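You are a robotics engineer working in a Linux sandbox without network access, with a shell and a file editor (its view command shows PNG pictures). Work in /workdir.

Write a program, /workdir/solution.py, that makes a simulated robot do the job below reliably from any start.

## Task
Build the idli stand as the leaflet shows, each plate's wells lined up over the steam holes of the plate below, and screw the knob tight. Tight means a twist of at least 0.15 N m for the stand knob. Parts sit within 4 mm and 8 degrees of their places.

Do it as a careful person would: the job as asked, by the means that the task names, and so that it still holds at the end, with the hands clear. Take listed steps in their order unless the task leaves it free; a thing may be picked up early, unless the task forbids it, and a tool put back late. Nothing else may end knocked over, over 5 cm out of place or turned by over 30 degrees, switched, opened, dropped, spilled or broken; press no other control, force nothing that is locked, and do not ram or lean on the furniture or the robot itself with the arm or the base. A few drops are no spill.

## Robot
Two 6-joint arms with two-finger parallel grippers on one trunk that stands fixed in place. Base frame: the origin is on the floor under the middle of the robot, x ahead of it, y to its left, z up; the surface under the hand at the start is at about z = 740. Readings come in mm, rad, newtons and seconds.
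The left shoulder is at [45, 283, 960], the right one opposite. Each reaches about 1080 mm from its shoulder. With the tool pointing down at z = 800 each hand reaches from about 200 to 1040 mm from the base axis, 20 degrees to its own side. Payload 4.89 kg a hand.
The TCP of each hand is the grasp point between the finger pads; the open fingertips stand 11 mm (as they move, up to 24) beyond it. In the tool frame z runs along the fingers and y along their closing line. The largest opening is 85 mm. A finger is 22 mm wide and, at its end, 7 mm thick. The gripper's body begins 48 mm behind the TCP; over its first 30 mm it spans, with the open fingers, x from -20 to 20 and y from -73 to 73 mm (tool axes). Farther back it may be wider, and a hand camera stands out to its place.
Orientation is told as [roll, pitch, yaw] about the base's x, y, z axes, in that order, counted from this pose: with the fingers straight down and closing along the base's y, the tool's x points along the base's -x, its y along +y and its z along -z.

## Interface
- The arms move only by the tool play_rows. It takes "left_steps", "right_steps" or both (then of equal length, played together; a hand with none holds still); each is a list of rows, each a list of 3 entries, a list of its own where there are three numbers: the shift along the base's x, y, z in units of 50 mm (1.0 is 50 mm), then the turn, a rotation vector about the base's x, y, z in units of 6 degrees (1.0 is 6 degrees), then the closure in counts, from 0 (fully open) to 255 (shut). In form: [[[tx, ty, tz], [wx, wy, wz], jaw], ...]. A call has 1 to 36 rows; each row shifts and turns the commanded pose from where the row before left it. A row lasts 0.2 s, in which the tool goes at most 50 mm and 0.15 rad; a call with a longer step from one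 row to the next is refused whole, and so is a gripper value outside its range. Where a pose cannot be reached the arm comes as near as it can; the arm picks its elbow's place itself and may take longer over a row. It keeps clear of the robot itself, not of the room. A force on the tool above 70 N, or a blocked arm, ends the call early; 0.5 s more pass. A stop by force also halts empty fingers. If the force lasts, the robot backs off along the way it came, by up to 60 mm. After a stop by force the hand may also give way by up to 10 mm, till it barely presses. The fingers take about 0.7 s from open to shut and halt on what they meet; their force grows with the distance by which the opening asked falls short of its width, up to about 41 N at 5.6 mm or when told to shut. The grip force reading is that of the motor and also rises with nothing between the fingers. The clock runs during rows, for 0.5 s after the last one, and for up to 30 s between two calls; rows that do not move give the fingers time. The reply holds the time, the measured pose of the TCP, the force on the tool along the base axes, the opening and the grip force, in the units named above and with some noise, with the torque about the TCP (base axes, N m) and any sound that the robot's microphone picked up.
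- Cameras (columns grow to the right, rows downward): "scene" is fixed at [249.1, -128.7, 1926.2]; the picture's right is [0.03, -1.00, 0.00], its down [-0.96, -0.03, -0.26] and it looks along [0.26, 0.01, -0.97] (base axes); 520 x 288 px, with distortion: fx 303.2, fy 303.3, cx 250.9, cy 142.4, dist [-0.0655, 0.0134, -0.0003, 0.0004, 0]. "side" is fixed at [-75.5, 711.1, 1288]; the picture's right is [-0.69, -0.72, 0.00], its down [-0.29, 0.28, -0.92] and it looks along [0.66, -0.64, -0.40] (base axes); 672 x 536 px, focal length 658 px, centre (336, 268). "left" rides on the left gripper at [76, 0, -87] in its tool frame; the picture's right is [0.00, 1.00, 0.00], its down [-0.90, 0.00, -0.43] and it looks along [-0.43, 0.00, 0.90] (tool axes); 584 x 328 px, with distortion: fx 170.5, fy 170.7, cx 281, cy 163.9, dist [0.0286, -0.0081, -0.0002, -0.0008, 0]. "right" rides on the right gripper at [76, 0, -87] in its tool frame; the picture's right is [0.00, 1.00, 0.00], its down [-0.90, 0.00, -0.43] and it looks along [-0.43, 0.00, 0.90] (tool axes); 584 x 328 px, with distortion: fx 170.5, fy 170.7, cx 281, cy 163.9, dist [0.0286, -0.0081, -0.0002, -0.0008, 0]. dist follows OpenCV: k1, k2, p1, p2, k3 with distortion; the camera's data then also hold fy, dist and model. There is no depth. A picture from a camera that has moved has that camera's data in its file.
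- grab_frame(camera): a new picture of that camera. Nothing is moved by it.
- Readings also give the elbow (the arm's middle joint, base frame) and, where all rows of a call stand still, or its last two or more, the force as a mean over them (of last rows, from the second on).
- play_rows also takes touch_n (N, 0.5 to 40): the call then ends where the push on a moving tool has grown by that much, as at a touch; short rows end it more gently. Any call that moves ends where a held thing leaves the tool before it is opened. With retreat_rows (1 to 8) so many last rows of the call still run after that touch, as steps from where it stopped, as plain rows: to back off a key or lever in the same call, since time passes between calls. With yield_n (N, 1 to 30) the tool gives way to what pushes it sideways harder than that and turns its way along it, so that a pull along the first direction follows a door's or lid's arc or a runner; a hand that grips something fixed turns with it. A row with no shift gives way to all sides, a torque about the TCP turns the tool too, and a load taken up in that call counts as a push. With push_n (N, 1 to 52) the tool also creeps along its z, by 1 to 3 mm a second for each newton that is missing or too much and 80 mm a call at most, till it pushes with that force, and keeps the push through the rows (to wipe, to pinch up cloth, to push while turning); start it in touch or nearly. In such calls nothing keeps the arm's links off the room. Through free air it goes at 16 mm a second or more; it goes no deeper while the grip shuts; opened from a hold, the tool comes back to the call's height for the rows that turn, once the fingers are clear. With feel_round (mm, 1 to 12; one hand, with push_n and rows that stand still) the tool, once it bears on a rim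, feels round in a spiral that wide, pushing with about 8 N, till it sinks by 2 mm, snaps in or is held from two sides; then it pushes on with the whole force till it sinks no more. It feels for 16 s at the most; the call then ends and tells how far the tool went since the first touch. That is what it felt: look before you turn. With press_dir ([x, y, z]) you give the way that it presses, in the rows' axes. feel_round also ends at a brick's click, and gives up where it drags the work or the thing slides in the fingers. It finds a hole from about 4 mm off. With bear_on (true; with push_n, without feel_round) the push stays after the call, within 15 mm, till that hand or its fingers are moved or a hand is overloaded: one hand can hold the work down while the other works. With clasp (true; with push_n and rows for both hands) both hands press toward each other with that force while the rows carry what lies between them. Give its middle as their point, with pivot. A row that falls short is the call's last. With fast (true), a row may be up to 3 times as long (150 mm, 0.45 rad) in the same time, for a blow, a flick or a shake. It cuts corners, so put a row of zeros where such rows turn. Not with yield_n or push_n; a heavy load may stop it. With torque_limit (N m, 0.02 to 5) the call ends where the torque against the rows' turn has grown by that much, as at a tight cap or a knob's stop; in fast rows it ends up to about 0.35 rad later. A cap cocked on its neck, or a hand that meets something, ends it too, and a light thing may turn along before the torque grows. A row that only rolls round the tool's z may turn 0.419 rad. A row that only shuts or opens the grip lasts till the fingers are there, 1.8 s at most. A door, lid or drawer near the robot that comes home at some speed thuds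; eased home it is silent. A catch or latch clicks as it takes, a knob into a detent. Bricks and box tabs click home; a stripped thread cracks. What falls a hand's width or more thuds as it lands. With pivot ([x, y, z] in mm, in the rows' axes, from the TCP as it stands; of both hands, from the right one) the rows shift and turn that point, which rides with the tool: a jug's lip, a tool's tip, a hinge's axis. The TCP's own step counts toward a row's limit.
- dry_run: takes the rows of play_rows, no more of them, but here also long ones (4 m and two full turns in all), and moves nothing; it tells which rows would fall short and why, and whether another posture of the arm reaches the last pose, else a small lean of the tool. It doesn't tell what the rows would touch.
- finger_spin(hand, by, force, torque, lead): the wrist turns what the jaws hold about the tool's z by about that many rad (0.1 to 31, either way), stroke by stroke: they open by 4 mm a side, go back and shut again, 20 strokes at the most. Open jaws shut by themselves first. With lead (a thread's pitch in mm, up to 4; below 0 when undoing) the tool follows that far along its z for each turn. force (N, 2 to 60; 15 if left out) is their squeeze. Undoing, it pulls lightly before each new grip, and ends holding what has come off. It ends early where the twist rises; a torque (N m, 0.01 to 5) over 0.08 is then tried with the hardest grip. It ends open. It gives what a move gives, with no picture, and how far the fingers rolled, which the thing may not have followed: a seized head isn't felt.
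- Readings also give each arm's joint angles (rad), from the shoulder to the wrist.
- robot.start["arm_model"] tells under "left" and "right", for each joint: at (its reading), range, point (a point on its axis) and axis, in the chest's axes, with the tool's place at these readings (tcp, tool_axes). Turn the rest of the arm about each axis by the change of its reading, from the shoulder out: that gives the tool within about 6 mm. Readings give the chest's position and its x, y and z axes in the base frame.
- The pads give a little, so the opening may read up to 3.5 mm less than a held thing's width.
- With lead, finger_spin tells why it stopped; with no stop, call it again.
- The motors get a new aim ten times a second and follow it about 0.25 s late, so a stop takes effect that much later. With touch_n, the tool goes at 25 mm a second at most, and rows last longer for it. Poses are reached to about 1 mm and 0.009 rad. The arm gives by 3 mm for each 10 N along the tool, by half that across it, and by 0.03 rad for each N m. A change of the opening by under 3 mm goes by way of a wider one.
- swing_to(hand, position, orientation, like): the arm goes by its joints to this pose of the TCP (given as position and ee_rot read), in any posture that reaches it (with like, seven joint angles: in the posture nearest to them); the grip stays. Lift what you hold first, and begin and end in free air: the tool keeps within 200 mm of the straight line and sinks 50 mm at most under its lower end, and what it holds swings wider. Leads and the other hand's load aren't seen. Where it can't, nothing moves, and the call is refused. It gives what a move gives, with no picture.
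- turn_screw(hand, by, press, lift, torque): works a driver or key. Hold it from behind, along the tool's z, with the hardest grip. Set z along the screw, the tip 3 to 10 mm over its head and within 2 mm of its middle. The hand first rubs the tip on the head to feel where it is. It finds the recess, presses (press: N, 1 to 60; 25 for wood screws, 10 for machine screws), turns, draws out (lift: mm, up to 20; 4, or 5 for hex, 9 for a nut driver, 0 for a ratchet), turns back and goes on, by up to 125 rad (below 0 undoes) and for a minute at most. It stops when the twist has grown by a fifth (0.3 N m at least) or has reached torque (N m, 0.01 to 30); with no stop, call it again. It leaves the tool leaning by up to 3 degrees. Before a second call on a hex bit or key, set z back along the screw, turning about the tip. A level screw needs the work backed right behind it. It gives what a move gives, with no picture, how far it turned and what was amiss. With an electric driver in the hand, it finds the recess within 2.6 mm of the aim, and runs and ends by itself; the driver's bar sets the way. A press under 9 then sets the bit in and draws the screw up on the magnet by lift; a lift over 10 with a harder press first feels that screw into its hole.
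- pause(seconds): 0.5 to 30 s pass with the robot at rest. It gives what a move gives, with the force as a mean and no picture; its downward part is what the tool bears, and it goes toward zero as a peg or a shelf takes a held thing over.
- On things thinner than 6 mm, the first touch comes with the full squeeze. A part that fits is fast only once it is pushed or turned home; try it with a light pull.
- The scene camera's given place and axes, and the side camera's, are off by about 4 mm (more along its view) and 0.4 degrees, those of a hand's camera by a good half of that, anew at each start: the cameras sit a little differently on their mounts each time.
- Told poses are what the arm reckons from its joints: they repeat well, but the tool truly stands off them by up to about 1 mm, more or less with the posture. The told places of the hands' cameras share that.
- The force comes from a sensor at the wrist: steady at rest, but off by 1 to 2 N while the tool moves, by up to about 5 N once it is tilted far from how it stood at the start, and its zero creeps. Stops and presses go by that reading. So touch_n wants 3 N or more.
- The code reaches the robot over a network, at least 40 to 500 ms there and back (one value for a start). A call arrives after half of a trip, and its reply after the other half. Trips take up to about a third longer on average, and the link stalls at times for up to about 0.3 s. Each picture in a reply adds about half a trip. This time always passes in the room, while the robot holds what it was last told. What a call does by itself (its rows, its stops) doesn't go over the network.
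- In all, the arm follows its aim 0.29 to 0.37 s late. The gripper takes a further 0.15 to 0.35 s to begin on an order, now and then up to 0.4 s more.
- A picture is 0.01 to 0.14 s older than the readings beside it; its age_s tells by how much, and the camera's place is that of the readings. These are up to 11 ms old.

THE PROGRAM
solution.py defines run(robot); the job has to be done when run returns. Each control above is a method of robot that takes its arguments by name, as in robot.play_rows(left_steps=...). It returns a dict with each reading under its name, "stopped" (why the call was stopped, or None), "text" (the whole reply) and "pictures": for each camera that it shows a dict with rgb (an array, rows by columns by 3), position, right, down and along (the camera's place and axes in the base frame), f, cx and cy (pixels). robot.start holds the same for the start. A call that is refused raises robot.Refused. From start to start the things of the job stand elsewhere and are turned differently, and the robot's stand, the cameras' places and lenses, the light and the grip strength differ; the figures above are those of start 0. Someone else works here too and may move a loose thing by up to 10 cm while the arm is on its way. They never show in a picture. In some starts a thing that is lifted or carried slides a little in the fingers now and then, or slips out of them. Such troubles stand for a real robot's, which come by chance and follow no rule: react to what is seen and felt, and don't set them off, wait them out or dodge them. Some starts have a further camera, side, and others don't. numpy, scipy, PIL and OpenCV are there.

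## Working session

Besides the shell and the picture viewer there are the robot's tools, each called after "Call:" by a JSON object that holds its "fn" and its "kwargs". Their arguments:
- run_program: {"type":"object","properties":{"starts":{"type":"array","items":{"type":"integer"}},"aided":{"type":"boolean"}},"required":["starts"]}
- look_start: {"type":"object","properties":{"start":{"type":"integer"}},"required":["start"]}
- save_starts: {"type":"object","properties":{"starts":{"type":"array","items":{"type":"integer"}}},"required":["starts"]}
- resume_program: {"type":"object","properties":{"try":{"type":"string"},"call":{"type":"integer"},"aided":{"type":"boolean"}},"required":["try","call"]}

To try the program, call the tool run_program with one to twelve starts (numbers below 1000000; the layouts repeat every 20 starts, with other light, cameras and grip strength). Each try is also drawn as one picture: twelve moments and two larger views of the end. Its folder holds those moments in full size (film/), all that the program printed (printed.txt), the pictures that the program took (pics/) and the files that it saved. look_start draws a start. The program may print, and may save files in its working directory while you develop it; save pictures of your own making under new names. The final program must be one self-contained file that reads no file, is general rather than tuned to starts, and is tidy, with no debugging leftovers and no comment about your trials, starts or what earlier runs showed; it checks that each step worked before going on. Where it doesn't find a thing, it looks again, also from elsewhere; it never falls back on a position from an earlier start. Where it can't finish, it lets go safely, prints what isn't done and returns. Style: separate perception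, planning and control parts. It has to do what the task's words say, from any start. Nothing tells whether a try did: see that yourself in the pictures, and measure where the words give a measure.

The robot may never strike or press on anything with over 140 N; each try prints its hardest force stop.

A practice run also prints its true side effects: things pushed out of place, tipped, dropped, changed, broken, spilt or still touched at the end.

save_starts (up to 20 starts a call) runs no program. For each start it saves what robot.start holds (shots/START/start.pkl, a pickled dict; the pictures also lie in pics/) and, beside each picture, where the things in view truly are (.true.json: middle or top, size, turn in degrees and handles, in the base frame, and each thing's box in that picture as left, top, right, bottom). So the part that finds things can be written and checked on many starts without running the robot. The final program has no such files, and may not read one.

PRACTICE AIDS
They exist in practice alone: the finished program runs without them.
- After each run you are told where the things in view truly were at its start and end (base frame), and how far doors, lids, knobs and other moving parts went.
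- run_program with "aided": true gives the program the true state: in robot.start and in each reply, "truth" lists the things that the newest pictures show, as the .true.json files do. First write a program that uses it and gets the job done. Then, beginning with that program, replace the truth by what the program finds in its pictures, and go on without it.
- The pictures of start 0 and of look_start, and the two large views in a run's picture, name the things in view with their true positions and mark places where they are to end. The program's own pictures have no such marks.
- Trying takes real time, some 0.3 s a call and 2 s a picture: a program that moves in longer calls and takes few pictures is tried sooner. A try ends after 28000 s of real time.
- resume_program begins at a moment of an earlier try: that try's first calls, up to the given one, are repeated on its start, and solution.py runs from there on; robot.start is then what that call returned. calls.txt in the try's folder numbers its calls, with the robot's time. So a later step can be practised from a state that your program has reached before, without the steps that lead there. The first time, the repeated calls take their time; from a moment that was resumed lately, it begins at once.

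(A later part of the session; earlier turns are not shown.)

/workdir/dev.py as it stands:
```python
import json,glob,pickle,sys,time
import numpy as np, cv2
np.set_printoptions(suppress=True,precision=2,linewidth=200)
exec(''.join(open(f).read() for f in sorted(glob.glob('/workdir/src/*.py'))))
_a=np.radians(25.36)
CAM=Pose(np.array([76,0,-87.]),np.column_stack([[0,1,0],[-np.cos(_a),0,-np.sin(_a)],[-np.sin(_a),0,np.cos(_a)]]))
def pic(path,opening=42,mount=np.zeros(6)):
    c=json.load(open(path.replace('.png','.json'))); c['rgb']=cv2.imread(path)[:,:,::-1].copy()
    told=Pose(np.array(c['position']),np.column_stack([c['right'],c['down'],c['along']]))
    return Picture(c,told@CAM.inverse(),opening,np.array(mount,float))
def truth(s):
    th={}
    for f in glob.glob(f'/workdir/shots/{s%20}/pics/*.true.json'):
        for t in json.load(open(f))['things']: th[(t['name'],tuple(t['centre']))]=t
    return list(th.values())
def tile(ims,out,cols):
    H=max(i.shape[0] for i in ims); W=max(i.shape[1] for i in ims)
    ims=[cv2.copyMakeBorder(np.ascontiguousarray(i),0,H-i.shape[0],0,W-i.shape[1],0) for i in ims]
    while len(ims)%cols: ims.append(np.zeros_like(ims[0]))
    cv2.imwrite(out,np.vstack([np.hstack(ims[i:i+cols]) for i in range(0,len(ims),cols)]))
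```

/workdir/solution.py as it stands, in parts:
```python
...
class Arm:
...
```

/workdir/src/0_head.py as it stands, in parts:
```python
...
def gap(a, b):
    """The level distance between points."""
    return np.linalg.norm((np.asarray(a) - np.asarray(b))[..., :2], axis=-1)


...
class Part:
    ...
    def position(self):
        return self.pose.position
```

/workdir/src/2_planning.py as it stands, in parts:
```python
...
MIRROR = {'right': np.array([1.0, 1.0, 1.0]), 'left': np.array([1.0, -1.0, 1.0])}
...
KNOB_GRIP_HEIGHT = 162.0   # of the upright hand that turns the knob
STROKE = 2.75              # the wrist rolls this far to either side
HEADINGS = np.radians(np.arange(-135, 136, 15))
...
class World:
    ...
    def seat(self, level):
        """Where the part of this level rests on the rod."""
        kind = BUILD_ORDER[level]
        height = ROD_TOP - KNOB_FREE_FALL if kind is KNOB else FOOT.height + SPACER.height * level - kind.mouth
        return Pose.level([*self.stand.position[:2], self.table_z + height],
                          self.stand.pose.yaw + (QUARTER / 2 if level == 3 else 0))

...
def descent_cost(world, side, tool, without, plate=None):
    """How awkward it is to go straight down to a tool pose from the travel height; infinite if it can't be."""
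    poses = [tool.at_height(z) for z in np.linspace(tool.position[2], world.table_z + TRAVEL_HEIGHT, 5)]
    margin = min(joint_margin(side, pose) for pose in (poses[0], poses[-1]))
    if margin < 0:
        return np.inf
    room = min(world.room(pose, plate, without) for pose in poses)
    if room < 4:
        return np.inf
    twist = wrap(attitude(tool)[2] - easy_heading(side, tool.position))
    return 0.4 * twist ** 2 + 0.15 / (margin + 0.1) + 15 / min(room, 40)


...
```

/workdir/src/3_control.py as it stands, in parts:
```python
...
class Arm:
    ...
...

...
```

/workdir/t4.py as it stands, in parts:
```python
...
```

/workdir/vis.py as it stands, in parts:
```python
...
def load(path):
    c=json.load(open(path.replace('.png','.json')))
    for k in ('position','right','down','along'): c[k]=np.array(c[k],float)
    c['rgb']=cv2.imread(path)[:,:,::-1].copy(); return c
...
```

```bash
    return all(plan_transfers(world.supposing(stack=list(BUILD_ORDER[:level])), part, world.seat(level), True)
               for level in levels)


def screwing_side(world):
    """The arm that can best roll its upright hand all round the knob, or None."""
    position = np.array([*world.stand.position[:2], world.table_z + KNOB_GRIP_HEIGHT])
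    costs = {side: max(descent_cost(world, side, tool_pose(position, easy_heading(side, position) + roll, 0),
                                    (world.stand,)) for roll in np.linspace(-STROKE, STROKE, 9))
             for side in SIDES}
    best = min(costs, key=costs.get)
    return best if np.isfinite(costs[best]) else None


def stand_is_workable(world):
    """Whether there is room for the plates where the stand is, and both arms can do their share there."""
    if not world.is_free(world.stand.position, PLATE.radius + 6, (world.stand,)) or screwing_side(world) is None:
        return False
    for part in world.loose:
        sides = [side for side in SIDES if grip_options(world, side, part.kind, part.position, (part, world.stand))]
        ends = [world.seat(level).position for level in (0, 6)]
        if sides and not any(all(len(grip_options(world, side, SPACER, end, (part, world.stand))) >= 3
                                 for end in ends) for side in sides):
            return False
    return True


def plan_stand_move(world):
    """The nearest workable place for the foot and the ways to take it there."""
    for spot in world.free_spots(world.stand.position, PLATE.radius + 15, (world.stand,), step=15):
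        if gap(spot, world.stand.position) > 300:
            break
        place = Pose.level(spot, world.stand.pose.yaw)
        if stand_is_workable(world.supposing(stand=Part(FOOT, place))):
            plans = plan_transfers(world, world.stand, place, False)
            if plans:
                return place, [Transfer(plan.cost, plan.side, plan.pick_heading, plan.pick_heading) for plan in plans]
    return None, []


def plan_staging(world, part):
    """The nearest free place from which a part can be fitted, and the ways to take it there."""
    others = [other for other in world.loose if other is not part]
    spots = world.free_spots(part.position, part.kind.radius + 40, (part,), step=50)
    for spot, _ in zip(spots, range(150)):
        place = Pose.level(spot, part.pose.yaw)
        if gap(spot, world.stand.position) > PLATE.radius + part.kind.radius + 70:
            plans = plan_transfers(world, part, place, False)
            moved = Part(part.kind, place)
            if plans and can_be_fitted(world.supposing(loose=others + [moved]), moved):
                return place, plans
    return None, []


def blend(side, start, goal, pace):
    """Evenly spaced poses from start (left out) to goal; the hand turns the way that its wrist allows."""
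    ends = []
    for pose in (start, goal):
        angles, easy = attitude(pose), easy_heading(side, pose.position)
        ends.append([*pose.position, *angles[:2], easy + wrap(angles[2] - easy)])
    change = np.subtract(ends[1], ends[0])
    count = int(np.ceil(max(np.linalg.norm(change[:3]) / pace, np.abs(change[3:]).sum() / 0.14, 1e-6)))
    return [Pose(row[:3], Rotation.from_euler('xyz', row[3:]).as_matrix() @ FINGERS_DOWN)
            for row in np.linspace(ends[0], ends[1], count + 1)[1:]]


def plan_route(world, side, start, goal, plate=None, pace=40.0):
    """Poses that lead through free air from one raised tool pose to another, or None."""
    middle = (start.position + goal.position) / 2
    home = np.array([520.0, -300.0, world.table_z + TRAVEL_HEIGHT + 60]) * MIRROR[side]
    lean = -attitude(start)[1]
    detours = [[]] + [[tool_pose(via, easy_heading(side, via), lean)]
                      for via in (middle - (80, 0, 0), middle + (80, 0, 0), middle - (160, 0, -60), home)]
    least = min(8, world.room(start, plate) - 1, world.room(goal, plate) - 1)
    for detour in detours:
        stops = [start, *detour, goal]
        route = [pose for a, b in zip(stops, stops[1:]) for pose in blend(side, a, b, pace)]
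        if all(joint_margin(side, pose) > -0.1 and world.room(pose, plate) > least for pose in route):
            return route
    return None


def survey_poses(side, table_z, again):
    """Tool poses from which a hand's camera sees its half of the table."""
    rows = (-90, -520) if again else (-300,)
    return [tool_pose(np.array([x, y, table_z + 330]) * MIRROR[side], 0, np.radians(lean))
            for y in rows for x, lean in ((450, -12), (580, 3), (660, 25))]


def resting_pose(side, table_z):
    return tool_pose(np.array([450, -560, table_z + 330]) * MIRROR[side], 0, 0)


def calibration_poses(world, side, plate):
    """Tool poses that show a plate from several sides and heights, as far as the arm can have them."""
    poses = []
    for roll, lean, ahead, rise in ((0, 0, 35, 60), (-1.5, 0, 45, 0), (-0.6, LEAN, -5, 0), (0.6, LEAN, -5, 0),
                                    (1.5, 0, 45, 0)):
        heading = easy_heading(side, plate.position) + roll
        tool = tool_pose(plate.position + ahead * unit(heading) + (TRAVEL_HEIGHT + rise) * UP, heading, lean)
        if joint_margin(side, tool) > 0.05 and world.room(tool) > 15:
            poses.append(tool)
    return poses

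EOF
cat > src/3_control.py <<'EOF'

# ======================================================================================================
# Control
# ======================================================================================================

JAW_READY, JAW_WIDE, JAW_SHUT = 130, 110, 255


class Setback(Exception):
    """A step did not go as planned; it may be tried again after a new look."""


class Arm:
    """One arm with its gripper and camera."""

    def __init__(self, robot, side):
        self.robot, self.side = robot, side
        self.mount = np.zeros(6)
        self.read(robot.start)
        self.aim = self.tool
        self.jaw = JAW_READY

    def read(self, reply):
        self.reply = reply
        self.tool = Pose(np.array(reply[f'{self.side}_position'], float),
                         Rotation.from_euler('xyz', reply[f'{self.side}_ee_rot']).as_matrix() @ FINGERS_DOWN)
        self.opening = reply[f'{self.side}_opening']
        self.twist = reply[f'{self.side}_moment'][2]

    @property
    def height(self):
        return self.tool.position[2]

    def look(self):
        data = self.robot.grab_frame(camera=self.side)['pictures'][self.side]
        return Picture(data, self.tool, self.opening, self.mount)

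    def rows(self, poses):
        return [[((b.position - a.position) / 50).tolist(),
                 (Rotation.from_matrix(b.axes @ a.axes.T).as_rotvec(degrees=True) / 6).tolist(), self.jaw]
                for a, b in zip([self.aim, *poses], poses)]

    def would_reach(self, poses):
        """Whether the robot itself finds all these poses, one after the other, within reach."""
        rows = self.rows([pose for a, b in zip([self.aim, *poses], poses)
                          for pose in (blend(self.side, a, b, 400)[::-6][::-1])])
        try:
            reply = self.robot.dry_run(**{f'{self.side}_steps': rows})
        except self.robot.Refused:
            return True
        return not any('fall short' in key for key in reply)

    def follow(self, poses, **options):
        """Plays a path; tells whether it was played to its end."""
        for first in range(0, len(poses), 36):
            chunk = poses[first:first + 36]
            self.read(self.robot.play_rows(**{f'{self.side}_steps': self.rows(chunk)}, **options))
            short = any('out of reach' in key for key in self.reply)
            self.aim = self.tool if short or self.reply['stopped'] or 'push_n' in options else chunk[-1]
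            if short:
                raise Setback(f'the {self.side} arm fell short')
            if self.reply['stopped']:
                return False
        return True

    def run(self, poses):
        """Plays a path through free air and comes to rest at its end."""
        if not self.follow(poses + poses[-1:]):
            raise Setback(f"the {self.side} arm was stopped: {self.reply['stopped']}")

    def move(self, *goals, pace=40.0):
        """Goes straight from pose to pose through free air."""
        self.run([pose for a, b in zip([self.aim, *goals], goals) for pose in blend(self.side, a, b, pace)])

    def trim(self):
        """Takes out what is left between the pose asked for and the pose reached."""
        goal = self.aim
        if gap(goal.position, self.tool.position) > 0.45 or np.abs(goal.axes - self.tool.axes).max() > 0.008:
            self.aim = self.tool
            self.move(goal)

    def lower(self, z, touch=3.5, pace=4.0):
        """Goes straight down to this height; tells whether something stopped it first."""
        return not self.follow(blend(self.side, self.aim, self.aim.at_height(z), pace), touch_n=touch)

    def feel_for_hole(self):
        self.follow([self.aim] * 3, push_n=8, feel_round=4, press_dir=[0, 0, -1])

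    def set_jaw(self, jaw):
        self.jaw = jaw
        self.follow([self.aim])

    def holds(self, kind):
        return self.jaw == JAW_SHUT and kind.widths[0] <= self.opening <= kind.widths[1]

    def roll(self, angle, pace, **options):
        """Turns the upright hand about its own axis; tells whether it got all the way."""
        steps = np.linspace(0, angle, int(np.ceil(abs(angle) / pace)) + 1)[1:]
        return self.follow([self.aim.nudged([0, 0, 0, 0, 0, -step]) for step in steps], **options)

    def roll_position(self):
        """How far the hand is turned anticlockwise from the middle of the wrist's range."""
        return wrap(attitude(self.tool)[2] - easy_heading(self.side, self.tool.position))

EOF
cat > src/4_job.py <<'EOF'

# ======================================================================================================
# The job
# ======================================================================================================

TIGHT_ENOUGH, TIGHT_AIM = 0.2, 0.35     # N m
MOST_SETBACKS = 25


class Unfinished(Exception):
    """The job can't be taken any further."""


@dataclass
class Load:
    """A part in a hand."""
    part: Part
    hold: Pose          # the part's pose in the tool frame
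    heading: float      # at which it was picked
    picture: Picture    # taken as the fingers closed


class Builder:
    def __init__(self, robot):
        self.arms = {side: Arm(robot, side) for side in SIDES}
        self.world = World()
        self.arm = self.arms['right']     # the arm at work; the other one rests
        self.load = None
        self.tight = False

    # ---- Getting about -------------------------------------------------------------------------------

    @property
    def travel_z(self):
        return self.world.table_z + TRAVEL_HEIGHT

    def rise(self):
        if self.arm.aim.position[2] < self.travel_z - 1:
            self.arm.move(self.arm.aim.at_height(self.travel_z), pace=30)

    def travel(self, goal):
        self.rise()
        plate = self.load.hold if self.load and self.load.part.kind is PLATE else None
        route = plan_route(self.world, self.arm.side, self.arm.aim, goal, plate)
        if route is None:
            raise Setback(f'no free way for the {self.arm.side} arm')
        self.arm.run(route)

    def rest(self):
        self.travel(resting_pose(self.arm.side, self.world.table_z))

    def use(self, side):
        if side != self.arm.side:
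            self.rest()
            self.arm = self.arms[side]

    # ---- Looking -------------------------------------------------------------------------------------

    def survey(self):
        """Finds the table, the leaflet and all parts that are not on the stand."""
        world, pictures = self.world, []
        for again in (False, True):
            for side in sorted(SIDES, key=lambda side: side != self.arm.side):
                self.use(side)
                for tool in survey_poses(side, world.table_z, again):
                    self.travel(tool)
                    pictures.append(self.arm.look())
            world.bounds, world.leaflet = map_room(pictures, world.table_z)
            if not world.stack:
                feet = self.sight(pictures, FOOT, 600)
                world.stand = Part(FOOT, Pose.level(feet[0])) if feet else None
            world.loose = []
            for kind in (PLATE, SPACER, KNOB):
                world.loose += [Part(kind, Pose.level(position))
                                for position in self.sight(pictures, kind, 600)[:world.missing(kind)]]
            if world.stand and not any(world.missing(kind) for kind in BUILD_ORDER):
                return
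        lacking = [kind.name for kind in (PLATE, SPACER, KNOB) if world.missing(kind)] if world.stand else ['foot']
        raise Unfinished('not found: ' + ', '.join(lacking))

    def sight(self, pictures, kind, reach, centre=None):
        """Where the pictures show upright parts of a kind, the stand's own parts aside."""
        world, sightings = self.world, []
        for picture in pictures:
            middle = picture.tool.position + (100, 0, 0) if centre is None else centre
            for sighting in sight_parts(picture, kind, np.array([*middle[:2], world.table_z]), reach):
                on_table = np.all(world.bounds[0] < sighting.position[:2]) and np.all(
                    sighting.position[:2] < world.bounds[1])
                if on_table and (kind is FOOT or world.stand is None or not self.is_stand(picture, sighting)):
                    sightings.append(sighting)
        return merge_sightings(sightings)

    def is_stand(self, picture, sighting):
        stand = self.world.stand
        if sighting.kind is PLATE:
            return gap(sighting.position, stand.position) < 150
        return hidden_by_rod(picture, sighting, stand.position)

    def refresh(self, picture, centre):
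        """Takes note of loose parts near a point that are no longer where they were."""
        for kind in (PLATE, SPACER, KNOB):
            parts = [part for part in self.world.loose if part.kind is kind]
            seen = self.sight([picture], kind, 220, centre)
            near = max(12, kind.radius / 3)
            astray = [part for part in parts if not any(gap(part.position, spot) < near for spot in seen)]
            for spot in seen:
                if astray and not any(gap(part.position, spot) < near for part in parts):
                    part = min(astray, key=lambda part: gap(part.position, spot))
                    if gap(part.position, spot) < 160:
                        part.pose = Pose.level(spot)
                        astray.remove(part)

    def locate(self, part, heading):
        """Looks at a part from above it and notes exactly where it is."""
        for _ in range(3):
            before = part.position
            self.travel(grip_pose(part.kind, before, heading).at_height(self.travel_z))
            picture = self.arm.look()
            if part is self.world.stand:
                self.find_stand(picture)
            else:
                self.refresh(picture, before)
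                seen = [spot for spot in self.sight([picture], part.kind, 40, part.position)]
                pose = seen and measure(picture, part.kind, min(seen, key=lambda spot: gap(spot, part.position)))
                if not pose:
                    self.world.loose.remove(part)
                    raise Setback(f'a {part.kind.name} is not where it was')
                part.pose = pose
            if gap(part.position, before) < 25:
                return
            if not np.isfinite(grip_cost(self.world, self.arm.side, part.kind, part.position, heading, (part,))):
                break
        raise Setback(f'a {part.kind.name} has been moved')

    def find_stand(self, picture):
        """Notes where the stand is, from its foot or from its top plate."""
        world = self.world
        level = world.top_plate_level()
        if level is None:
            feet = sight_parts(picture, FOOT, world.stand.position, 150)
            pose = feet and measure(picture, FOOT, max(feet, key=lambda sighting: sighting.score).position)
            yaw = pose and pose.yaw
        else:
            seat = world.seat(level)
            found = measure_plate(picture, seat) or measure_plate(picture, seat, reach=120)
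            pose = found and abs(found[0].position[2] - seat.position[2]) < 5 and found[0]
            yaw = pose and world.stand.pose.yaw + wrap(pose.yaw - seat.yaw, QUARTER)
        if not pose:
            raise Setback('the stand is not where it was')
        world.stand.pose = Pose.level([*pose.position[:2], world.table_z], yaw)

    def look_at_stand(self, heading):
        for _ in range(2):
            before = self.world.stand.position
            self.travel(grip_pose(SPACER, before, heading).at_height(self.travel_z))
            self.find_stand(self.arm.look())
            if gap(before, self.world.stand.position) < 25:
                return

    def calibrate(self, side):
        """Feels the table's height and learns from a plate's holes how this arm's camera sits."""
        world = self.world
        plates = [part for part in world.loose if part.kind is PLATE]
        plate = max(plates, key=lambda part: (len(calibration_poses(world, side, part)),
                                              -gap(part.position, (ARM_BASE + (550, 100, 0)) * MIRROR[side])))
        if len(calibration_poses(world, side, plate)) < 3:
            return
        self.use(side)
        table_z = self.feel_table(plate.position)
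        for _ in range(2):
            views, poses = [], []
            for tool in calibration_poses(world, side, plate):
                self.travel(tool)
                picture = self.arm.look()
                if not views:
                    self.refresh(picture, plate.position)
                found = measure_plate(picture, poses[0] if poses else Pose.level([*plate.position[:2], table_z]))
                if found:
                    poses.append(Pose.level([*found[0].position[:2], table_z], found[0].yaw))
                    views.append((picture, *found[1:]))
            if len(views) >= 3:
                mount, pose, error = calibrate(views, poses[0])
                if error < 0.6:
                    self.arm.mount, plate.pose = mount, pose.at_height(world.table_z)
                    return

    def feel_table(self, near):
        """Touches the bare table with the fingertips and takes its height from that."""
        world, arm = self.world, self.arm
        for spot in world.free_spots(near, 70):
            tool = tool_pose(spot + (FINGERTIP + 15) * UP, easy_heading(arm.side, spot), 0)
            if descent_cost(world, arm.side, tool, ()) < 1.2:
                break
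        else:
            return world.table_z
        arm.jaw = JAW_SHUT
        self.travel(tool.at_height(self.travel_z))
        arm.move(tool)
        if arm.lower(tool.position[2] - 35, pace=2.5):
            world.table_z = arm.height - FINGERTIP
            for part in [world.stand, *world.loose]:
                part.pose = part.pose.at_height(world.table_z)
        arm.move(tool)
        arm.jaw = JAW_READY
        return world.table_z

    # ---- Picking up and setting down -----------------------------------------------------------------

    def choose(self, plans, part, place):
        """The best of some transfers that the robot's own check allows. Its arm is then the one at work."""
        for side in dict.fromkeys(plan.side for plan in plans):
            self.use(side)
            for plan in [plan for plan in plans if plan.side == side][:6]:
                pick = grip_pose(part.kind, part.position, plan.pick_heading)
                put = grip_pose(part.kind, place.position, plan.put_heading)
                if self.arm.would_reach([pick.at_height(self.travel_z), pick, pick.at_height(self.travel_z),
                                         put.at_height(self.travel_z), put]):
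                    return plan
        raise Setback(f'no arm can carry the {part.kind.name}')

    def pick(self, part, heading):
        """Grips a part that has just been located."""
        arm, kind = self.arm, part.kind
        grip = grip_pose(kind, part.position, heading)
        arm.jaw = JAW_WIDE if kind is KNOB else JAW_READY
        arm.move(grip.at_height(self.travel_z), grip.shifted(30 * UP), pace=35)
        picture = arm.look()
        if kind is KNOB:
            there = any(gap(s.position, part.position) < 9 for s in sight_parts(picture, KNOB, part.position, 20))
        else:
            pose = measure(picture, kind, part.position)
            there = pose and gap(pose.position, part.position) < 4
        if not there:
            raise Setback(f'the {kind.name} is no longer under the hand')
        if arm.lower(grip.position[2], touch=4, pace=5):
            if arm.height > grip.position[2] + 3:
                raise Setback(f'the fingers met something over the {kind.name}')
            arm.move(arm.aim.shifted(0.8 * UP))
        arm.set_jaw(JAW_SHUT)
        if not arm.holds(kind):
            raise Setback(f'the fingers closed to {arm.opening} mm, which is no {kind.name}')
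        hold = arm.tool.inverse() @ part.pose
        hold = hold.shifted([0, -hold.position[1], 0])
        self.load = Load(part, hold, heading, arm.look())
        if part in self.world.loose:
            self.world.loose.remove(part)
        if kind is PLATE:
            self.load.hold = self.held_plate(self.load.picture) or hold

    def held_plate(self, picture):
        found = measure_plate(picture, picture.tool @ self.load.hold, reach=8, firmness=IN_THE_HAND)
        return found and picture.tool.inverse() @ found[0]

    def let_go(self):
        """Opens the fingers and takes the hand away, back and up."""
        arm = self.arm
        arm.set_jaw(JAW_WIDE if self.load and self.load.part.kind is KNOB else JAW_READY)
        self.load = None
        clear = arm.aim.shifted(15 * UP - 12 * unit(attitude(arm.aim)[2]))
        arm.move(clear, clear.at_height(max(self.travel_z, clear.position[2])), pace=30)

    def set_down(self, position, heading):
        """Stands the load on the table."""
        arm, load = self.arm, self.load
        tool = grip_pose(load.part.kind, position, heading)
        if load.part.kind is FOOT:
            arm.move(arm.aim.shifted(10 * UP), tool.shifted(10 * UP), pace=10)
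        else:
            self.travel(tool.at_height(self.travel_z))
            arm.move(tool.shifted(18 * UP), pace=30)
        arm.lower(tool.position[2] - 5, pace=3)
        if not arm.holds(load.part.kind):
            raise Setback(f'the {load.part.kind.name} slipped out')
        load.part.pose = Pose.level(position, (arm.tool @ load.hold).yaw)
        if load.part.kind is not FOOT:
            self.world.loose.append(load.part)
        self.let_go()

    def relocate(self, part, place, plans):
        plan = self.choose(plans, part, place)
        self.locate(part, plan.pick_heading)
        self.pick(part, plan.pick_heading)
        self.set_down(place.position, plan.put_heading)

    def make_room(self):
        """Moves the foot if the arms can't work at it, and parts that couldn't be fetched from where they are."""
        world = self.world
        if not world.stack and not stand_is_workable(world):
            place, plans = plan_stand_move(world)
            if not plans:
                raise Unfinished('there is no place for the stand within reach')
            print('moving the foot to where both arms can work at it')
            self.relocate(world.stand, place, plans)
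        for part in list(world.loose):
            if not can_be_fitted(world, part):
                place, plans = plan_staging(world, part)
                if plans:
                    print(f'moving a {part.kind.name} to where it can be fetched')
                    self.relocate(part, place, plans)

    # ---- Building ------------------------------------------------------------------------------------

    def fit_next(self):
        """Brings the next part of the leaflet's order onto the rod."""
        world = self.world
        level = len(world.stack)
        kind = BUILD_ORDER[level]
        for part in sorted((part for part in world.loose if part.kind is kind),
                           key=lambda part: gap(part.position, world.stand.position)):
            plans = plan_transfers(world, part, world.seat(level), True)
            if plans:
                break
        else:
            raise Setback(f'no {kind.name} can be fetched')
        plan = self.choose(plans, part, world.seat(level))
        if kind is PLATE:
            if self.stand_seen_by != plan.side:
                self.look_at_stand(plan.put_heading)
            self.locate(part, plan.pick_heading)
            plans = [other for other in plan_transfers(world, part, world.seat(level), True) if other.side == plan.side]
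            plan = self.choose(plans, part, world.seat(level))
        if kind is not PLATE or abs(wrap(plan.pick_heading - attitude(self.arm.aim)[2])) > 0.05:
            self.locate(part, plan.pick_heading)
        self.pick(part, plan.pick_heading)
        self.travel(grip_pose(kind, world.stand.position, plan.put_heading).at_height(self.travel_z))
        self.check_before_threading()
        self.thread(level, plan.put_heading)
        world.stack.append(kind)
        self.let_go()
        self.check_fitted(level, plan.put_heading)
        print(f'{kind.name} fitted, part {level + 1} of {len(BUILD_ORDER)}')

    stand_seen_by = None

    def check_before_threading(self):
        """Looks whether the load still sits in the fingers as it did, and where the stand is."""
        world, load = self.world, self.load
        if not self.arm.holds(load.part.kind):
            raise Setback(f'the {load.part.kind.name} slipped out')
        picture = self.arm.look()
        if load.part.kind is PLATE:
            hold = self.held_plate(picture)
            if not hold:
                raise Setback('the plate in the hand cannot be made out')
            slide = load.hold.inverse() @ hold
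            if np.linalg.norm(slide.place(HUB) - HUB) > 3 or slide.tilt > 0.06:
                raise Setback('the plate has slid in the fingers')
            load.hold = hold
            picture.hide((picture.tool @ hold).place(circle(PLATE.radius + 2, RIM_TOP, np.arange(0, 6.3, 0.2))[0]))
            level = world.top_plate_level()
            kind, expected = (FOOT, world.stand.pose) if level is None else (PLATE, world.seat(level))
            pose, fitting, _ = measure_outline(picture, kind, expected, (5, 3, 2))
            self.dbg = (pose.position - expected.position, fitting, _)
            if fitting < 0.4 or gap(pose.position, expected.position) > 5:
                self.stand_seen_by = None
                raise Setback('the stand is not where it was')
        else:
            self.find_stand(picture)

    def thread(self, level, heading):
        """Lowers the load over the rod until it rests on its seat."""
        world, arm, load = self.world, self.arm, self.load
        kind, seat = load.part.kind, world.seat(level)
        yaw = (grip_pose(kind, seat.position, heading) @ load.hold).yaw
        if kind is PLATE:
            yaw += wrap(seat.yaw - yaw, QUARTER)
        tool = Pose.level(seat.position, yaw) @ load.hold.inverse()
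        seat_z = tool.position[2]
        entry_z = seat_z + world.table_z + ROD_TOP - seat.position[2] - kind.mouth
        arm.move(tool.at_height(self.travel_z), tool.at_height(entry_z + 7), pace=20)
        arm.trim()
        if arm.lower(max(entry_z - 14, seat_z - 5), touch=3, pace=2.5) and arm.height > entry_z - 5.5:
            self.stand_seen_by = None
            arm.feel_for_hole()
            if arm.height > entry_z - 5.5:
                raise Setback(f'the {kind.name} did not find the rod')
        if arm.height > seat_z + 1.5:
            arm.lower(seat_z - 5, touch=4, pace=5)
        if not arm.holds(kind) or abs(arm.height - seat_z) > 3:
            raise Setback(f'the {kind.name} came to rest {arm.height - seat_z:.1f} mm over its seat')

    def check_fitted(self, level, heading):
        """Looks at the stand with the new part on it."""
        yaw = self.world.stand.pose.yaw
        self.find_stand(self.arm.look())
        self.stand_seen_by = self.arm.side
        self.dbg = np.degrees(wrap(self.world.stand.pose.yaw - yaw, QUARTER))

    def tighten(self):
        """Screws the knob down stroke by stroke, pressing on it so that the stand can't turn along."""
        world = self.world
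        side = screwing_side(world)
        if side is None:
            raise Unfinished('the knob is out of reach')
        self.use(side)
        arm = self.arm
        arm.jaw = JAW_READY - 5
        easy = easy_heading(side, world.stand.position)
        self.travel(tool_pose(world.stand.position + (TRAVEL_HEIGHT + 60) * UP + 30 * unit(easy), easy, 0))
        self.find_stand(arm.look())
        grip = world.stand.position + KNOB_GRIP_HEIGHT * UP
        arm.move(tool_pose(grip + 32 * UP, easy, 0))
        if arm.lower(grip[2], touch=4, pace=5):
            raise Setback('the fingers met the knob')
        turned = 0.0
        while turned < 70:
            arm.roll(STROKE - arm.roll_position(), 0.41)
            arm.set_jaw(JAW_SHUT)
            if not arm.holds(KNOB):
                raise Setback(f'the fingers closed to {arm.opening} mm, which is no knob')
            start, free_twist = arm.roll_position(), arm.twist
            pace, push = (0.25, 8) if turned < 26 else (0.08, 20)
            while arm.roll_position() > 0.3 - STROKE and not self.tight:
                angle = max(-STROKE - arm.roll_position(), -35.9 * pace)
                if not arm.roll(angle, pace, push_n=push, torque_limit=0.18):
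                    self.tight = self.draw_tight(free_twist)
                    break
            turned += start - arm.roll_position()
            arm.set_jaw(JAW_READY - 5)
            if self.tight:
                print(f'knob tight after {turned / (2 * np.pi):.1f} turns')
                return self.rise()
            arm.aim = arm.tool
            arm.move(tool_pose([*arm.tool.position[:2], grip[2]], attitude(arm.tool)[2], 0))
        raise Unfinished('the knob turns without getting tight')

    def draw_tight(self, free_twist):
        """Turns the seated knob on in small steps; tells whether it then holds the twist."""
        arm = self.arm
        for _ in range(6):
            arm.roll(-0.03, 0.01, push_n=30)
            if arm.twist - free_twist > TIGHT_AIM:
                break
        print(f'twist on the knob: {arm.twist - free_twist:.2f} N m')
        return arm.twist - free_twist > TIGHT_ENOUGH

    # ---- The whole -----------------------------------------------------------------------------------

    def recover(self):
        """Leaves the hand empty and raised after a setback."""
        arm, load = self.arm, self.load
        if load and arm.holds(load.part.kind):
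            spot = next(self.world.free_spots(load.part.position, load.part.kind.radius + 10, (load.part,)))
            self.set_down(spot, load.heading)
        elif arm.height < self.travel_z - 1:
            self.let_go()
        else:
            self.load = None
            arm.set_jaw(JAW_READY)

    def step(self):
        world = self.world
        if world.stand is None or any(world.missing(kind) for kind in BUILD_ORDER):
            self.survey()
        elif self.uncalibrated:
            self.calibrate(self.uncalibrated.pop())
        elif len(world.stack) < len(BUILD_ORDER):
            self.make_room()
            self.fit_next()
        else:
            self.tighten()

    def build(self):
        self.uncalibrated = list(SIDES)
        setbacks, upset = 0, False
        while not self.tight:
            try:
                if upset:
                    self.recover()
                upset = False
                self.step()
            except Setback as setback:
                print(f'setback: {setback}')
                setbacks, upset = setbacks + 1, True
                if setbacks > MOST_SETBACKS:
                    raise Unfinished('too many setbacks') from setback


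def run(robot):
    builder = Builder(robot)
    try:
        builder.build()
        builder.rest()
        print('the stand is built and its knob is tight')
    except Unfinished as reason:
        print(f'not done: {reason}')
EOF
sed -i 's/^SHEET_TOP, RIM_TOP = 18.0, 22.0/SHEET_TOP, RIM_TOP = 18.0, 22.0\nHUB = np.array([0.0, 0.0, PLATE.mouth])/' src/0_head.py
cat > t4.py <<'EOF'
from dev import *
K={'four-well plate':PLATE,'spacer':SPACER,'stand knob':KNOB}
def world(s):
    T=truth(s); w=World()
    for t in T:
        p=Pose.level([*t['centre'][:2],740],np.radians(t['yaw']))
        if t['name'] in K: w.loose.append(Part(K[t['name']],p))
        elif 'foot' in t['name']: w.stand=Part(FOOT,p)
        else: w.leaflet=Pose.level(p.position-96*unit(np.radians(t['yaw']+90)),np.radians(t['yaw']+90))
    if w.leaflet is None:
        x=max(p.position[0] for p in w.loose if p.position[1]<-130 and p.kind is not PLATE)+45
        x=max(x,max(p.position[0]+125 for p in w.loose if p.position[1]<-50 and p.kind is PLATE))
        w.leaflet=Pose.level([x,-380,740])
    return w
if __name__=='__main__':
  for s in range(20):
    t=time.time(); w=world(s); out=''
    if not stand_is_workable(w):
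        pl,plans=plan_stand_move(w); out+=f'MOVE FOOT {pl and pl.position-w.stand.position} {plans[:1] and plans[0].side} '; w.stand.pose=pl
    for p in list(w.loose):
        if not can_be_fitted(w,p):
            pl,plans=plan_staging(w,p); out+=f'STAGE {p.kind.name} {p.position[:2]}->{pl and pl.position[:2]} '
            if pl: p.pose=pl
    t1=time.time()-t
    for lv,k in enumerate(BUILD_ORDER):
        p=min((p for p in w.loose if p.kind is k),key=lambda p:gap(p.position,w.stand.position))
        pl=plan_transfers(w,p,w.seat(lv),True)
        if not pl: out+=' NONE'; break
        a=pl[0]; w.loose.remove(p)
        g=grip_pose(k,p.position,a.pick_heading); h=g.inverse()@p.pose
        r=plan_route(w,a.side,g.at_height(940),grip_pose(k,w.stand.position,a.put_heading).at_height(940),h if k is PLATE else None)
        w.stack.append(k)
        out+=f' {a.side[0]}{a.cost:.1f}({np.degrees(wrap(a.pick_heading-easy_heading(a.side,p.position))):.0f},{np.degrees(wrap(a.put_heading-easy_heading(a.side,w.stand.position))):.0f}){r and len(r)}'
    print(s,out,screwing_side(w),f'{t1:.1f} {time.time()-t:.1f}')
EOF
python3 t4.py
```

```text
plate 62 true lowest [(0.78, 11, 9.3, 1.7), (0.83, 4, 5.3, 2.0), (0.87, 6, 6.6, 2.8), (0.87, 12, 6.5, 2.3), (0.87, 13, 6.0, 1.8), (0.87, 17, 4.1, 2.2)] maxerr 11.9
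   false 2 [(0.84, 8, 15.1, 2.9), (0.56, 18, 280.8, 1.6)]
foot 36 true lowest [(0.69, 3, 4.0, 1.8), (0.74, 11, 1.1, 2.0), (0.74, 13, 1.2, 1.5), (0.74, 16, 3.3, 2.9), (0.75, 16, 4.4, 2.4), (0.76, 8, 6.7, 2.8)] maxerr 7.9
   false 0 []
knob 19 true lowest [(0.57, 17, 9.9, 3.0), (0.72, 12, 8.0, 1.4), (0.78, 16, 4.8, 3.1), (0.8, 6, 4.0, 2.6), (0.8, 15, 2.2, 2.9), (0.8, 19, 7.1, 2.3)] maxerr 9.9
   false 0 []
spacer 57 true lowest [(0.43, 3, 10.7, 2.9), (0.54, 14, 12.1, 2.8), (0.71, 17, 3.5, 2.7), (0.75, 6, 7.4, 3.0), (0.76, 7, 3.0, 1.6), (0.79, 4, 4.8, 1.4)] maxerr 12.1
   false 6 [(0.56, 17, 186.4, 2.4), (0.46, 18, 401.8, 1.6), (0.44, 6, 349.3, 2.8), (0.41, 19, 272.3, 2.2), (0.41, 15, 233.7, 2.5), (0.4, 17, 297.1, 2.3)]Traceback (most recent call last):
  File "/workdir/t4.py", line 18, in <module>
    if not stand_is_workable(w):
           ~~~~~~~~~~~~~~~~~^^^
  File "<string>", line 665, in stand_is_workable
  File "<string>", line 578, in is_free
  File "<string>", line 67, in gap
ValueError: operands could not be broadcast together with shapes (7,4) (3,) 
```

```bash
cd /workdir && sed -i 's/    return np.linalg.norm((np.asarray(a) - np.asarray(b))\[..., :2\], axis=-1)/    return np.linalg.norm(np.asarray(a)[..., :2] - np.asarray(b)[..., :2], axis=-1)/' src/0_head.py && python3 t4.py
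```

```text
0  l1.1(0,0)5 l1.2(15,-18)7 r2.0(-15,-45)10 l1.1(0,-0)10 r2.4(-45,-45)11 l1.2(-15,25)17 l1.1(0,0)11 left 1.3 1.6
1  r1.5(0,0)16 r1.2(15,-3)9 r1.1(0,0)18 l1.3(0,4)10 r1.2(0,0)19 r1.2(0,-11)13 r1.2(-15,0)13 left 1.0 1.2
2  r1.4(-30,0)6 l1.2(-15,10)6 l1.8(-30,0)10 l1.1(-15,6)7 r1.3(30,0)12 l1.1(-15,13)13 r1.1(0,0)10 left 1.1 1.5
3  l1.2(0,0)5 l1.3(-15,7)8 r1.4(0,-15)13 l1.2(15,-11)9 r1.3(0,-15)15 l1.4(-15,30)12 r1.4(0,0)13 right 1.3 1.6
4  r1.6(0,0)9 l1.2(0,-13)7 l1.1(0,0)10 l1.1(15,-21)7 r1.2(0,0)10 l1.0(0,4)13 r1.1(0,0)11 left 1.2 1.5
5 MOVE FOOT [-30. -15.   0.] left  l1.2(0,0)12 l1.1(-15,7)7 l1.1(0,0)15 l1.2(15,-9)9 r1.9(-30,0)15 r1.7(0,2)17 l1.1(0,0)5 left 1.0 1.3
6 STAGE knob [ 844. -202.]->[894. -52.]  r1.4(-30,0)10 r1.3(15,-15)6 l1.5(0,0)10 r1.2(15,-30)9 r1.1(0,0)12 l1.3(0,-13)9 l1.3(-30,0)6 right 1.1 1.4
7  l1.1(0,0)5 l1.2(15,-18)7 r1.8(15,0)8 l1.5(0,-26)7 r1.9(-45,0)12 l1.1(0,-15)14 r1.2(0,0)7 left 1.3 1.6
8  l1.1(0,0)9 l1.1(0,17)6 r1.5(30,0)10 l1.2(15,-24)7 l1.0(0,0)10 l1.1(15,-3)13 r1.7(30,0)5 right 1.3 1.6
9  l1.5(-30,0)6 r1.3(-15,-5)8 l1.2(0,0)8 l1.3(-15,13)9 l1.2(0,0)10 l1.2(0,-12)11 r1.4(15,-15)15 right 1.4 1.8
10  l1.3(0,0)5 r1.1(0,-6)6 l1.2(0,0)12 l1.1(0,6)6 r1.2(0,0)12 l1.2(0,-4)13 l2.3(-90,0)11 right 1.3 1.7
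11  r1.7(45,-15)10 r1.4(-15,6)6 l2.1(-15,0)10 l1.2(-15,11)7 l1.2(0,0)11 l1.2(-15,18)7 r1.7(15,-15)13 right 1.3 1.7
12  l1.2(0,0)5 l1.1(0,3)7 l1.3(0,0)7 r1.1(0,-3)7 r1.4(15,0)14 l1.4(0,17)12 l1.1(0,0)10 right 1.3 1.7
13  l1.3(-30,0)6 r1.2(-15,7)7 r1.7(-15,0)8 l1.2(-15,20)7 r1.4(-15,0)13 l1.2(15,-24)14 r1.2(0,0)12 right 1.3 1.7
14  r2.2(60,0)11 l1.2(-15,19)7 r1.3(0,0)12 l1.2(15,-5)8 r1.2(0,0)13 l1.1(0,-8)15 r1.3(0,0)10 right 1.2 1.5
15  l1.0(0,0)5 r1.2(0,-15)8 r1.2(0,0)6 l1.1(0,13)11 r1.3(-30,0)12 r2.2(-60,-40)12 r1.2(0,0)7 right 1.2 1.5
16  r1.3(-15,0)5 r1.1(0,9)9 r1.6(-45,0)9 l1.2(15,-27)9 r1.1(0,0)10 l1.1(0,11)10 r1.3(45,0)5 right 1.2 1.5
17  l1.4(15,0)6 l1.1(0,-10)7 r1.6(0,-15)9 r1.4(-15,3)8 r1.8(-30,-15)12 l1.1(0,-9)8 l1.6(-15,0)6 right 1.4 1.8
18  r1.2(0,0)9 r1.2(-15,23)7 r1.2(15,0)12 l1.3(15,-9)8 r1.2(0,0)14 l1.4(-15,29)11 r1.2(0,0)9 right 1.4 1.8
19  l1.1(0,0)8 l1.3(0,-12)5 r1.3(0,0)11 l1.1(0,-1)7 r1.2(0,0)11 l1.2(-15,29)12 r1.6(60,0)6 right 1.4 1.8
```

```bash
cd /workdir && python3 - <<'EOF'
s=open('src/2_planning.py').read()
s=s.replace("""    if margin < 0:
        return np.inf
    room = min""","""    crossing = max(0.0, MIRROR[side][1] * tool.position[1])
    if margin < 0 or crossing > MOST_CROSSING:
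        return np.inf
    room = min""")
s=s.replace("return 0.4 * twist ** 2 + 0.15 / (margin + 0.1) + 15 / min(room, 40)","return 0.4 * twist ** 2 + 0.15 / (margin + 0.1) + 15 / min(room, 40) + crossing / 500")
s=s.replace("STROKE = 2.75 ","MOST_CROSSING = 330.0      # over the middle line, to keep clear of the resting arm\nSTROKE = 2.75 ")
open('src/2_planning.py','w').write(s)
EOF
python3 t4.py | cut -c1-200 | head -8
cat > debug.py <<'EOF'


# ---------------- practice-only logging ----------------
import pickle, time, traceback
np.set_printoptions(suppress=True, precision=1, linewidth=200)
_LOG = open('log.txt', 'w'); _S = {'clock': 0, 'depth': 0, 'truth': None, 'n': 0, 'pics': [], 'stack': [], 'b': None}
def _log(*a):
    print(f"{_S['n']:3d} {_S['clock']:6.1f} " + ' ' * _S['depth'], *a, file=_LOG); _LOG.flush()
def _fmt(v):
    if isinstance(v, Part): return f'{v.kind.name}{v.position}y{np.degrees(v.pose.yaw):.1f}'
    if isinstance(v, Pose): return f'{v.position}'
    if isinstance(v, (float, np.floating)): return f'{v:.2f}'
    if isinstance(v, (list, Picture)): return '..'
    return str(v)
def _near(kind, pos):
    if not _S['truth']: return ''
    c = [t for t in _S['truth'] if kind.name in t['name']]
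    if not c: return ''
    t = min(c, key=lambda t: np.linalg.norm(np.array(t['centre']) - pos))
    return f" TRUE {t['centre']} y{t['yaw']} t{t['tilt']}"
class _Robot:
    def __init__(s, r): s._r = r; s.start = r.start; s.Refused = r.Refused
    def __getattr__(s, name):
        f = getattr(s._r, name)
        def call(**k):
            rep = f(**k); _S['n'] += 1
            _S['clock'] = rep.get('clock', _S['clock'])
            if rep.get('truth'): _S['truth'] = rep['truth']
            if name == 'play_rows':
                d = 'left' if 'left_steps' in k else 'right'
                opt = {a: b for a, b in k.items() if 'steps' not in a}
                extra = {a[:60]: str(v)[:90] for a, v in rep.items() if not a.startswith(('left_', 'right_', 'chest', 'right joints', 'left joints', 'stopped')) and a not in ('text', 'truth', 'pictures', 'clock')}
                if opt or rep['stopped'] or extra or len(k[d + '_steps']) == 1:
                    _log('.', d[0], len(k[d + '_steps']), opt or '', rep[d + '_position'], 'F', rep[d + '_force'], 'Mz', rep[d + '_moment'][2], 'o', rep[d + '_opening'], 'q6', rep[d + '_joint angles'][-1], str(rep['stopped'] or '')[:130], extra or '')
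            if name == 'dry_run' and 'every row is in reach' not in rep: _log('dry', rep['text'][:300])
            return rep
        return call
def _wrap(name):
    f = getattr(Builder, name)
    def g(self, *a):
        _S['b'] = self
        _log(name, self.arm.side[0], *[_fmt(v) for v in a]); _S['depth'] += 1; _S['stack'].append(name)
        try: r = f(self, *a)
        except Setback as e:
            _log('!!', e); raise
        finally: _S['depth'] -= 1; _S['stack'].pop()
        w = self.world
        if name == 'survey': _log('  =', w.bounds, w.leaflet and (w.leaflet.position, np.degrees(w.leaflet.yaw)), _fmt(w.stand), *[_fmt(p) for p in w.loose])
        if name == 'calibrate': _log('  = table', round(w.table_z, 2), 'mount', self.arm.mount[:3], np.degrees(self.arm.mount[3:]) * 10)
        if name == 'locate': _log('  =', _fmt(a[0]), _near(a[0].kind, a[0].position))
        if name == 'find_stand': _log('  =', _fmt(w.stand), _near(FOOT, w.stand.position))
        if name in ('pick', 'check_before_threading') and self.load:
            p = self.arm.tool @ self.load.hold
            _log('  = hold', self.load.hold.position, 'at', p.position, f'y{np.degrees(p.yaw):.1f} t{np.degrees(p.tilt):.1f}', _near(self.load.part.kind, p.position), getattr(self, 'dbg', ''))
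        if name == 'check_fitted': _log('  =', getattr(self, 'dbg', ''), _near(BUILD_ORDER[a[0]], w.seat(a[0]).position + 12 * UP))
        self.dbg = ''
        return r
    setattr(Builder, name, g)
for _n in ('survey', 'calibrate', 'locate', 'find_stand', 'pick', 'set_down', 'relocate', 'fit_next', 'check_before_threading', 'thread', 'check_fitted', 'tighten', 'recover', 'let_go'):
    if hasattr(Builder, _n): _wrap(_n)
_look = Arm.look
def _look2(self):
    p = _look(self); b = _S['b']
    _S['pics'].append(dict(n=_S['n'], tag='/'.join(_S['stack']), side=self.side, tool=(self.tool.position, self.tool.axes), opening=self.opening, mount=self.mount, truth=_S['truth'], table=b.world.table_z,
                           level=len(b.world.stack), load=b.load and (b.load.part.kind.name, b.load.hold.position, b.load.hold.axes), stand=b.world.stand and (b.world.stand.position, b.world.stand.pose.yaw),
                           data={k: v for k, v in p.data.items() if k != 'rgb'}, png=cv2.imencode('.png', p.data['rgb'])[1]))
    _log('pic', len(_S['pics']) - 1)
    return p
Arm.look = _look2
_run = run
def run(robot):
    t = time.time()
    try: _run(_Robot(robot))
    except Exception:
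        print(traceback.format_exc()[-1200:]); raise
    finally:
        pickle.dump(_S['pics'], open('looks.pkl', 'wb')); print('real s', int(time.time() - t), 'clock', _S['clock'])
EOF
cat > build.sh <<'EOF'
cd /workdir; cat src/*.py > solution.py; if [ "$1" != final ]; then cat debug.py >> solution.py; fi; python3 -m py_compile solution.py && wc -l solution.py
EOF
sh build.sh
```

```text
0  r2.8(-60,-45)6 r1.9(0,-55)7 r2.0(-15,-45)10 l1.5(0,-0)10 r2.4(-45,-45)11 l1.6(-15,25)17 l1.6(0,0)11 right 1.1 1.5
1  r2.1(0,0)16 l1.3(15,2)9 r1.7(0,0)18 l1.3(0,4)10 r1.8(0,0)19 l1.7(15,3)13 r1.8(-15,0)13 left 0.9 1.1
2  r1.4(-30,0)6 l1.2(-15,10)6 r1.8(45,0)10 r1.2(-15,8)7 r1.3(30,0)12 l1.1(-15,13)13 r1.1(0,0)10 right 1.0 1.3
3  l1.6(0,0)5 r1.4(0,-1)8 r1.4(0,-15)13 l1.3(15,-11)9 r1.3(0,-15)15 l1.4(-15,30)12 r1.4(0,0)13 right 1.2 1.6
4  r1.6(0,0)9 r1.2(15,-4)7 r1.7(-45,0)10 l1.3(15,-21)7 r1.2(0,0)10 l1.2(0,4)13 r1.1(0,0)11 right 1.1 1.4
5 MOVE FOOT [-30. -15.   0.] left  l1.8(0,0)12 l1.1(-15,7)7 l1.6(0,0)15 l1.2(15,-9)9 r2.2(-30,0)15 r1.9(0,2)17 l1.1(0,0)5 left 1.0 1.2
6 STAGE knob [ 844. -202.]->[894. -52.]  r1.4(-30,0)10 r1.3(15,-15)6 r1.8(-45,0)11 r1.3(15,-30)9 r1.1(0,0)12 l1.6(0,-13)9 r1.4(-30,0)6 right 1.0 1.2
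7  l1.8(0,0)5 r1.4(15,-20)7 r1.8(15,0)8 r1.5(15,-27)7 r1.9(-45,0)12 l1.3(0,-15)14 r1.2(0,0)7 right 1.1 1.4
1421 solution.py
```

Call:
{"fn": "run_program", "kwargs": {"starts": [20,22], "aided": true}}

```text
start 20: the program ran to its end; ended at 841 s after 448 calls; force stops 0; side effects: none; picture: runs/012_start20/film.png
truly, at the start (base frame, mm): idli stand foot middle [421.0, -176.0, 811.0], turned -25.0 degrees; spacer middle [466.0, -582.0, 750.0], turned 72.0 degrees; four-well plate middle [688.0, 98.0, 754.0], turned -128.0 degrees; spacer middle [627.0, -497.0, 750.0], turned 119.0 degrees; four-well plate middle [653.0, -282.0, 754.0], turned -76.0 degrees; spacer middle [452.0, -372.0, 750.0], turned -176.0 degrees; four-well plate middle [769.0, 370.0, 754.0], turned 170.0 degrees; stand knob middle [819.0, -76.0, 753.0], turned -137.0 degrees; leaflet middle [906.0, -408.0, 873.0], turned -89.0 degrees
truly, at the end (base frame, mm): idli stand foot middle [422.0, -175.0, 811.0], turned -27.0 degrees; spacer middle [423.0, -175.0, 838.0], turned 113.0 degrees; four-well plate middle [423.0, -175.0, 814.0], turned -166.0 degrees; spacer middle [423.0, -175.0, 798.0], turned 121.0 degrees; four-well plate middle [423.0, -175.0, 774.0], turned -119.0 degrees; spacer middle [423.0, -175.0, 758.0], turned -138.0 degrees; four-well plate middle [423.0, -175.0, 854.0], turned 149.0 degrees; stand knob middle [422.0, -175.0, 881.0], turned 165.0 degrees
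spacer fitted, part 1 of 7
plate fitted, part 2 of 7
spacer fitted, part 3 of 7
setback: the stand is not where it was
setback: the plate came to rest 55.8 mm over its seat
plate fitted, part 4 of 7
spacer fitted, part 5 of 7
setback: the stand is not where it was
setback: the stand is not where it was
setback: the stand is not where it was
setback: the stand is not where it was
setback: the stand is not where it was
setback: the stand is not where it was
setback: the stand is not where it was
plate fitted, part 6 of 7
setback: the knob is no longer under the hand
setback: the knob is no longer under the hand
setback: the knob is no longer under the hand
setback: the knob is no longer under the hand
setback: the knob is no longer under the hand
setback: the knob is no longer under the hand
knob fitted, part 7 of 7
twist on the knob: 0.23 N m
knob tight after 6.1 turns
the stand is built and its knob is tight
real s 1627 clock 841.0

start 22: the program ran to its end; ended at 855 s after 591 calls; force stops 0; side effects: idli tier is still touched; picture: runs/012_start22/film.png
truly, at the start (base frame, mm): idli stand foot middle [753.0, -10.0, 811.0], turned -81.0 degrees; spacer middle [604.0, -378.0, 750.0], turned -179.0 degrees; four-well plate middle [794.0, 190.0, 754.0], turned -91.0 degrees; spacer middle [842.0, -226.0, 750.0], turned 160.0 degrees; four-well plate middle [624.0, -235.0, 754.0], turned -165.0 degrees; spacer middle [793.0, -462.0, 750.0], turned -145.0 degrees; four-well plate middle [838.0, 463.0, 754.0], turned -164.0 degrees; stand knob middle [782.0, -378.0, 753.0], turned 28.0 degrees; leaflet middle [986.0, -208.0, 873.0], turned -92.0 degrees
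truly, at the end (base frame, mm): idli stand foot middle [754.0, -9.0, 811.0], turned -81.0 degrees; spacer middle [755.0, -9.0, 798.0], turned -178.0 degrees; four-well plate middle [755.0, -9.0, 774.0], turned -81.0 degrees; spacer middle [754.0, -8.0, 758.0], turned -160.0 degrees; four-well plate middle [755.0, -8.0, 909.0], turned -126.0 degrees; spacer middle [793.0, -462.0, 750.0], turned -145.0 degrees; four-well plate middle [838.0, 463.0, 754.0], turned -164.0 degrees; stand knob middle [782.0, -378.0, 753.0], turned 28.0 degrees; leaflet middle [986.0, -208.0, 873.0], turned -92.0 degrees
setback: the spacer came to rest 3.6 mm over its seat
spacer fitted, part 1 of 7
plate fitted, part 2 of 7
spacer fitted, part 3 of 7
setback: the stand is not where it was
setback: the stand is not where it was
setback: the stand is not where it was
setback: the stand is not where it was
setback: the stand is not where it was
setback: the stand is not where it was
setback: the stand is not where it was
setback: the stand is not where it was
setback: the stand is not where it was
setback: the stand is not where it was
setback: the stand is not where it was
setback: the stand is not where it was
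setback: the stand is not where it was
setback: the stand is not where it was
setback: the stand is not where it was
setback: the stand is not where it was
setback: the stand is not where it was
setback: the stand is not where it was
setback: the stand is not where it was
setback: the stand is not where it was
setback: the stand is not where it was
setback: the stand is not where it was
setback: the stand is not where it was
setback: the stand is not where it was
setback: the stand is not where it was
not done: too many setbacks
real s 1310 clock 854.5
```

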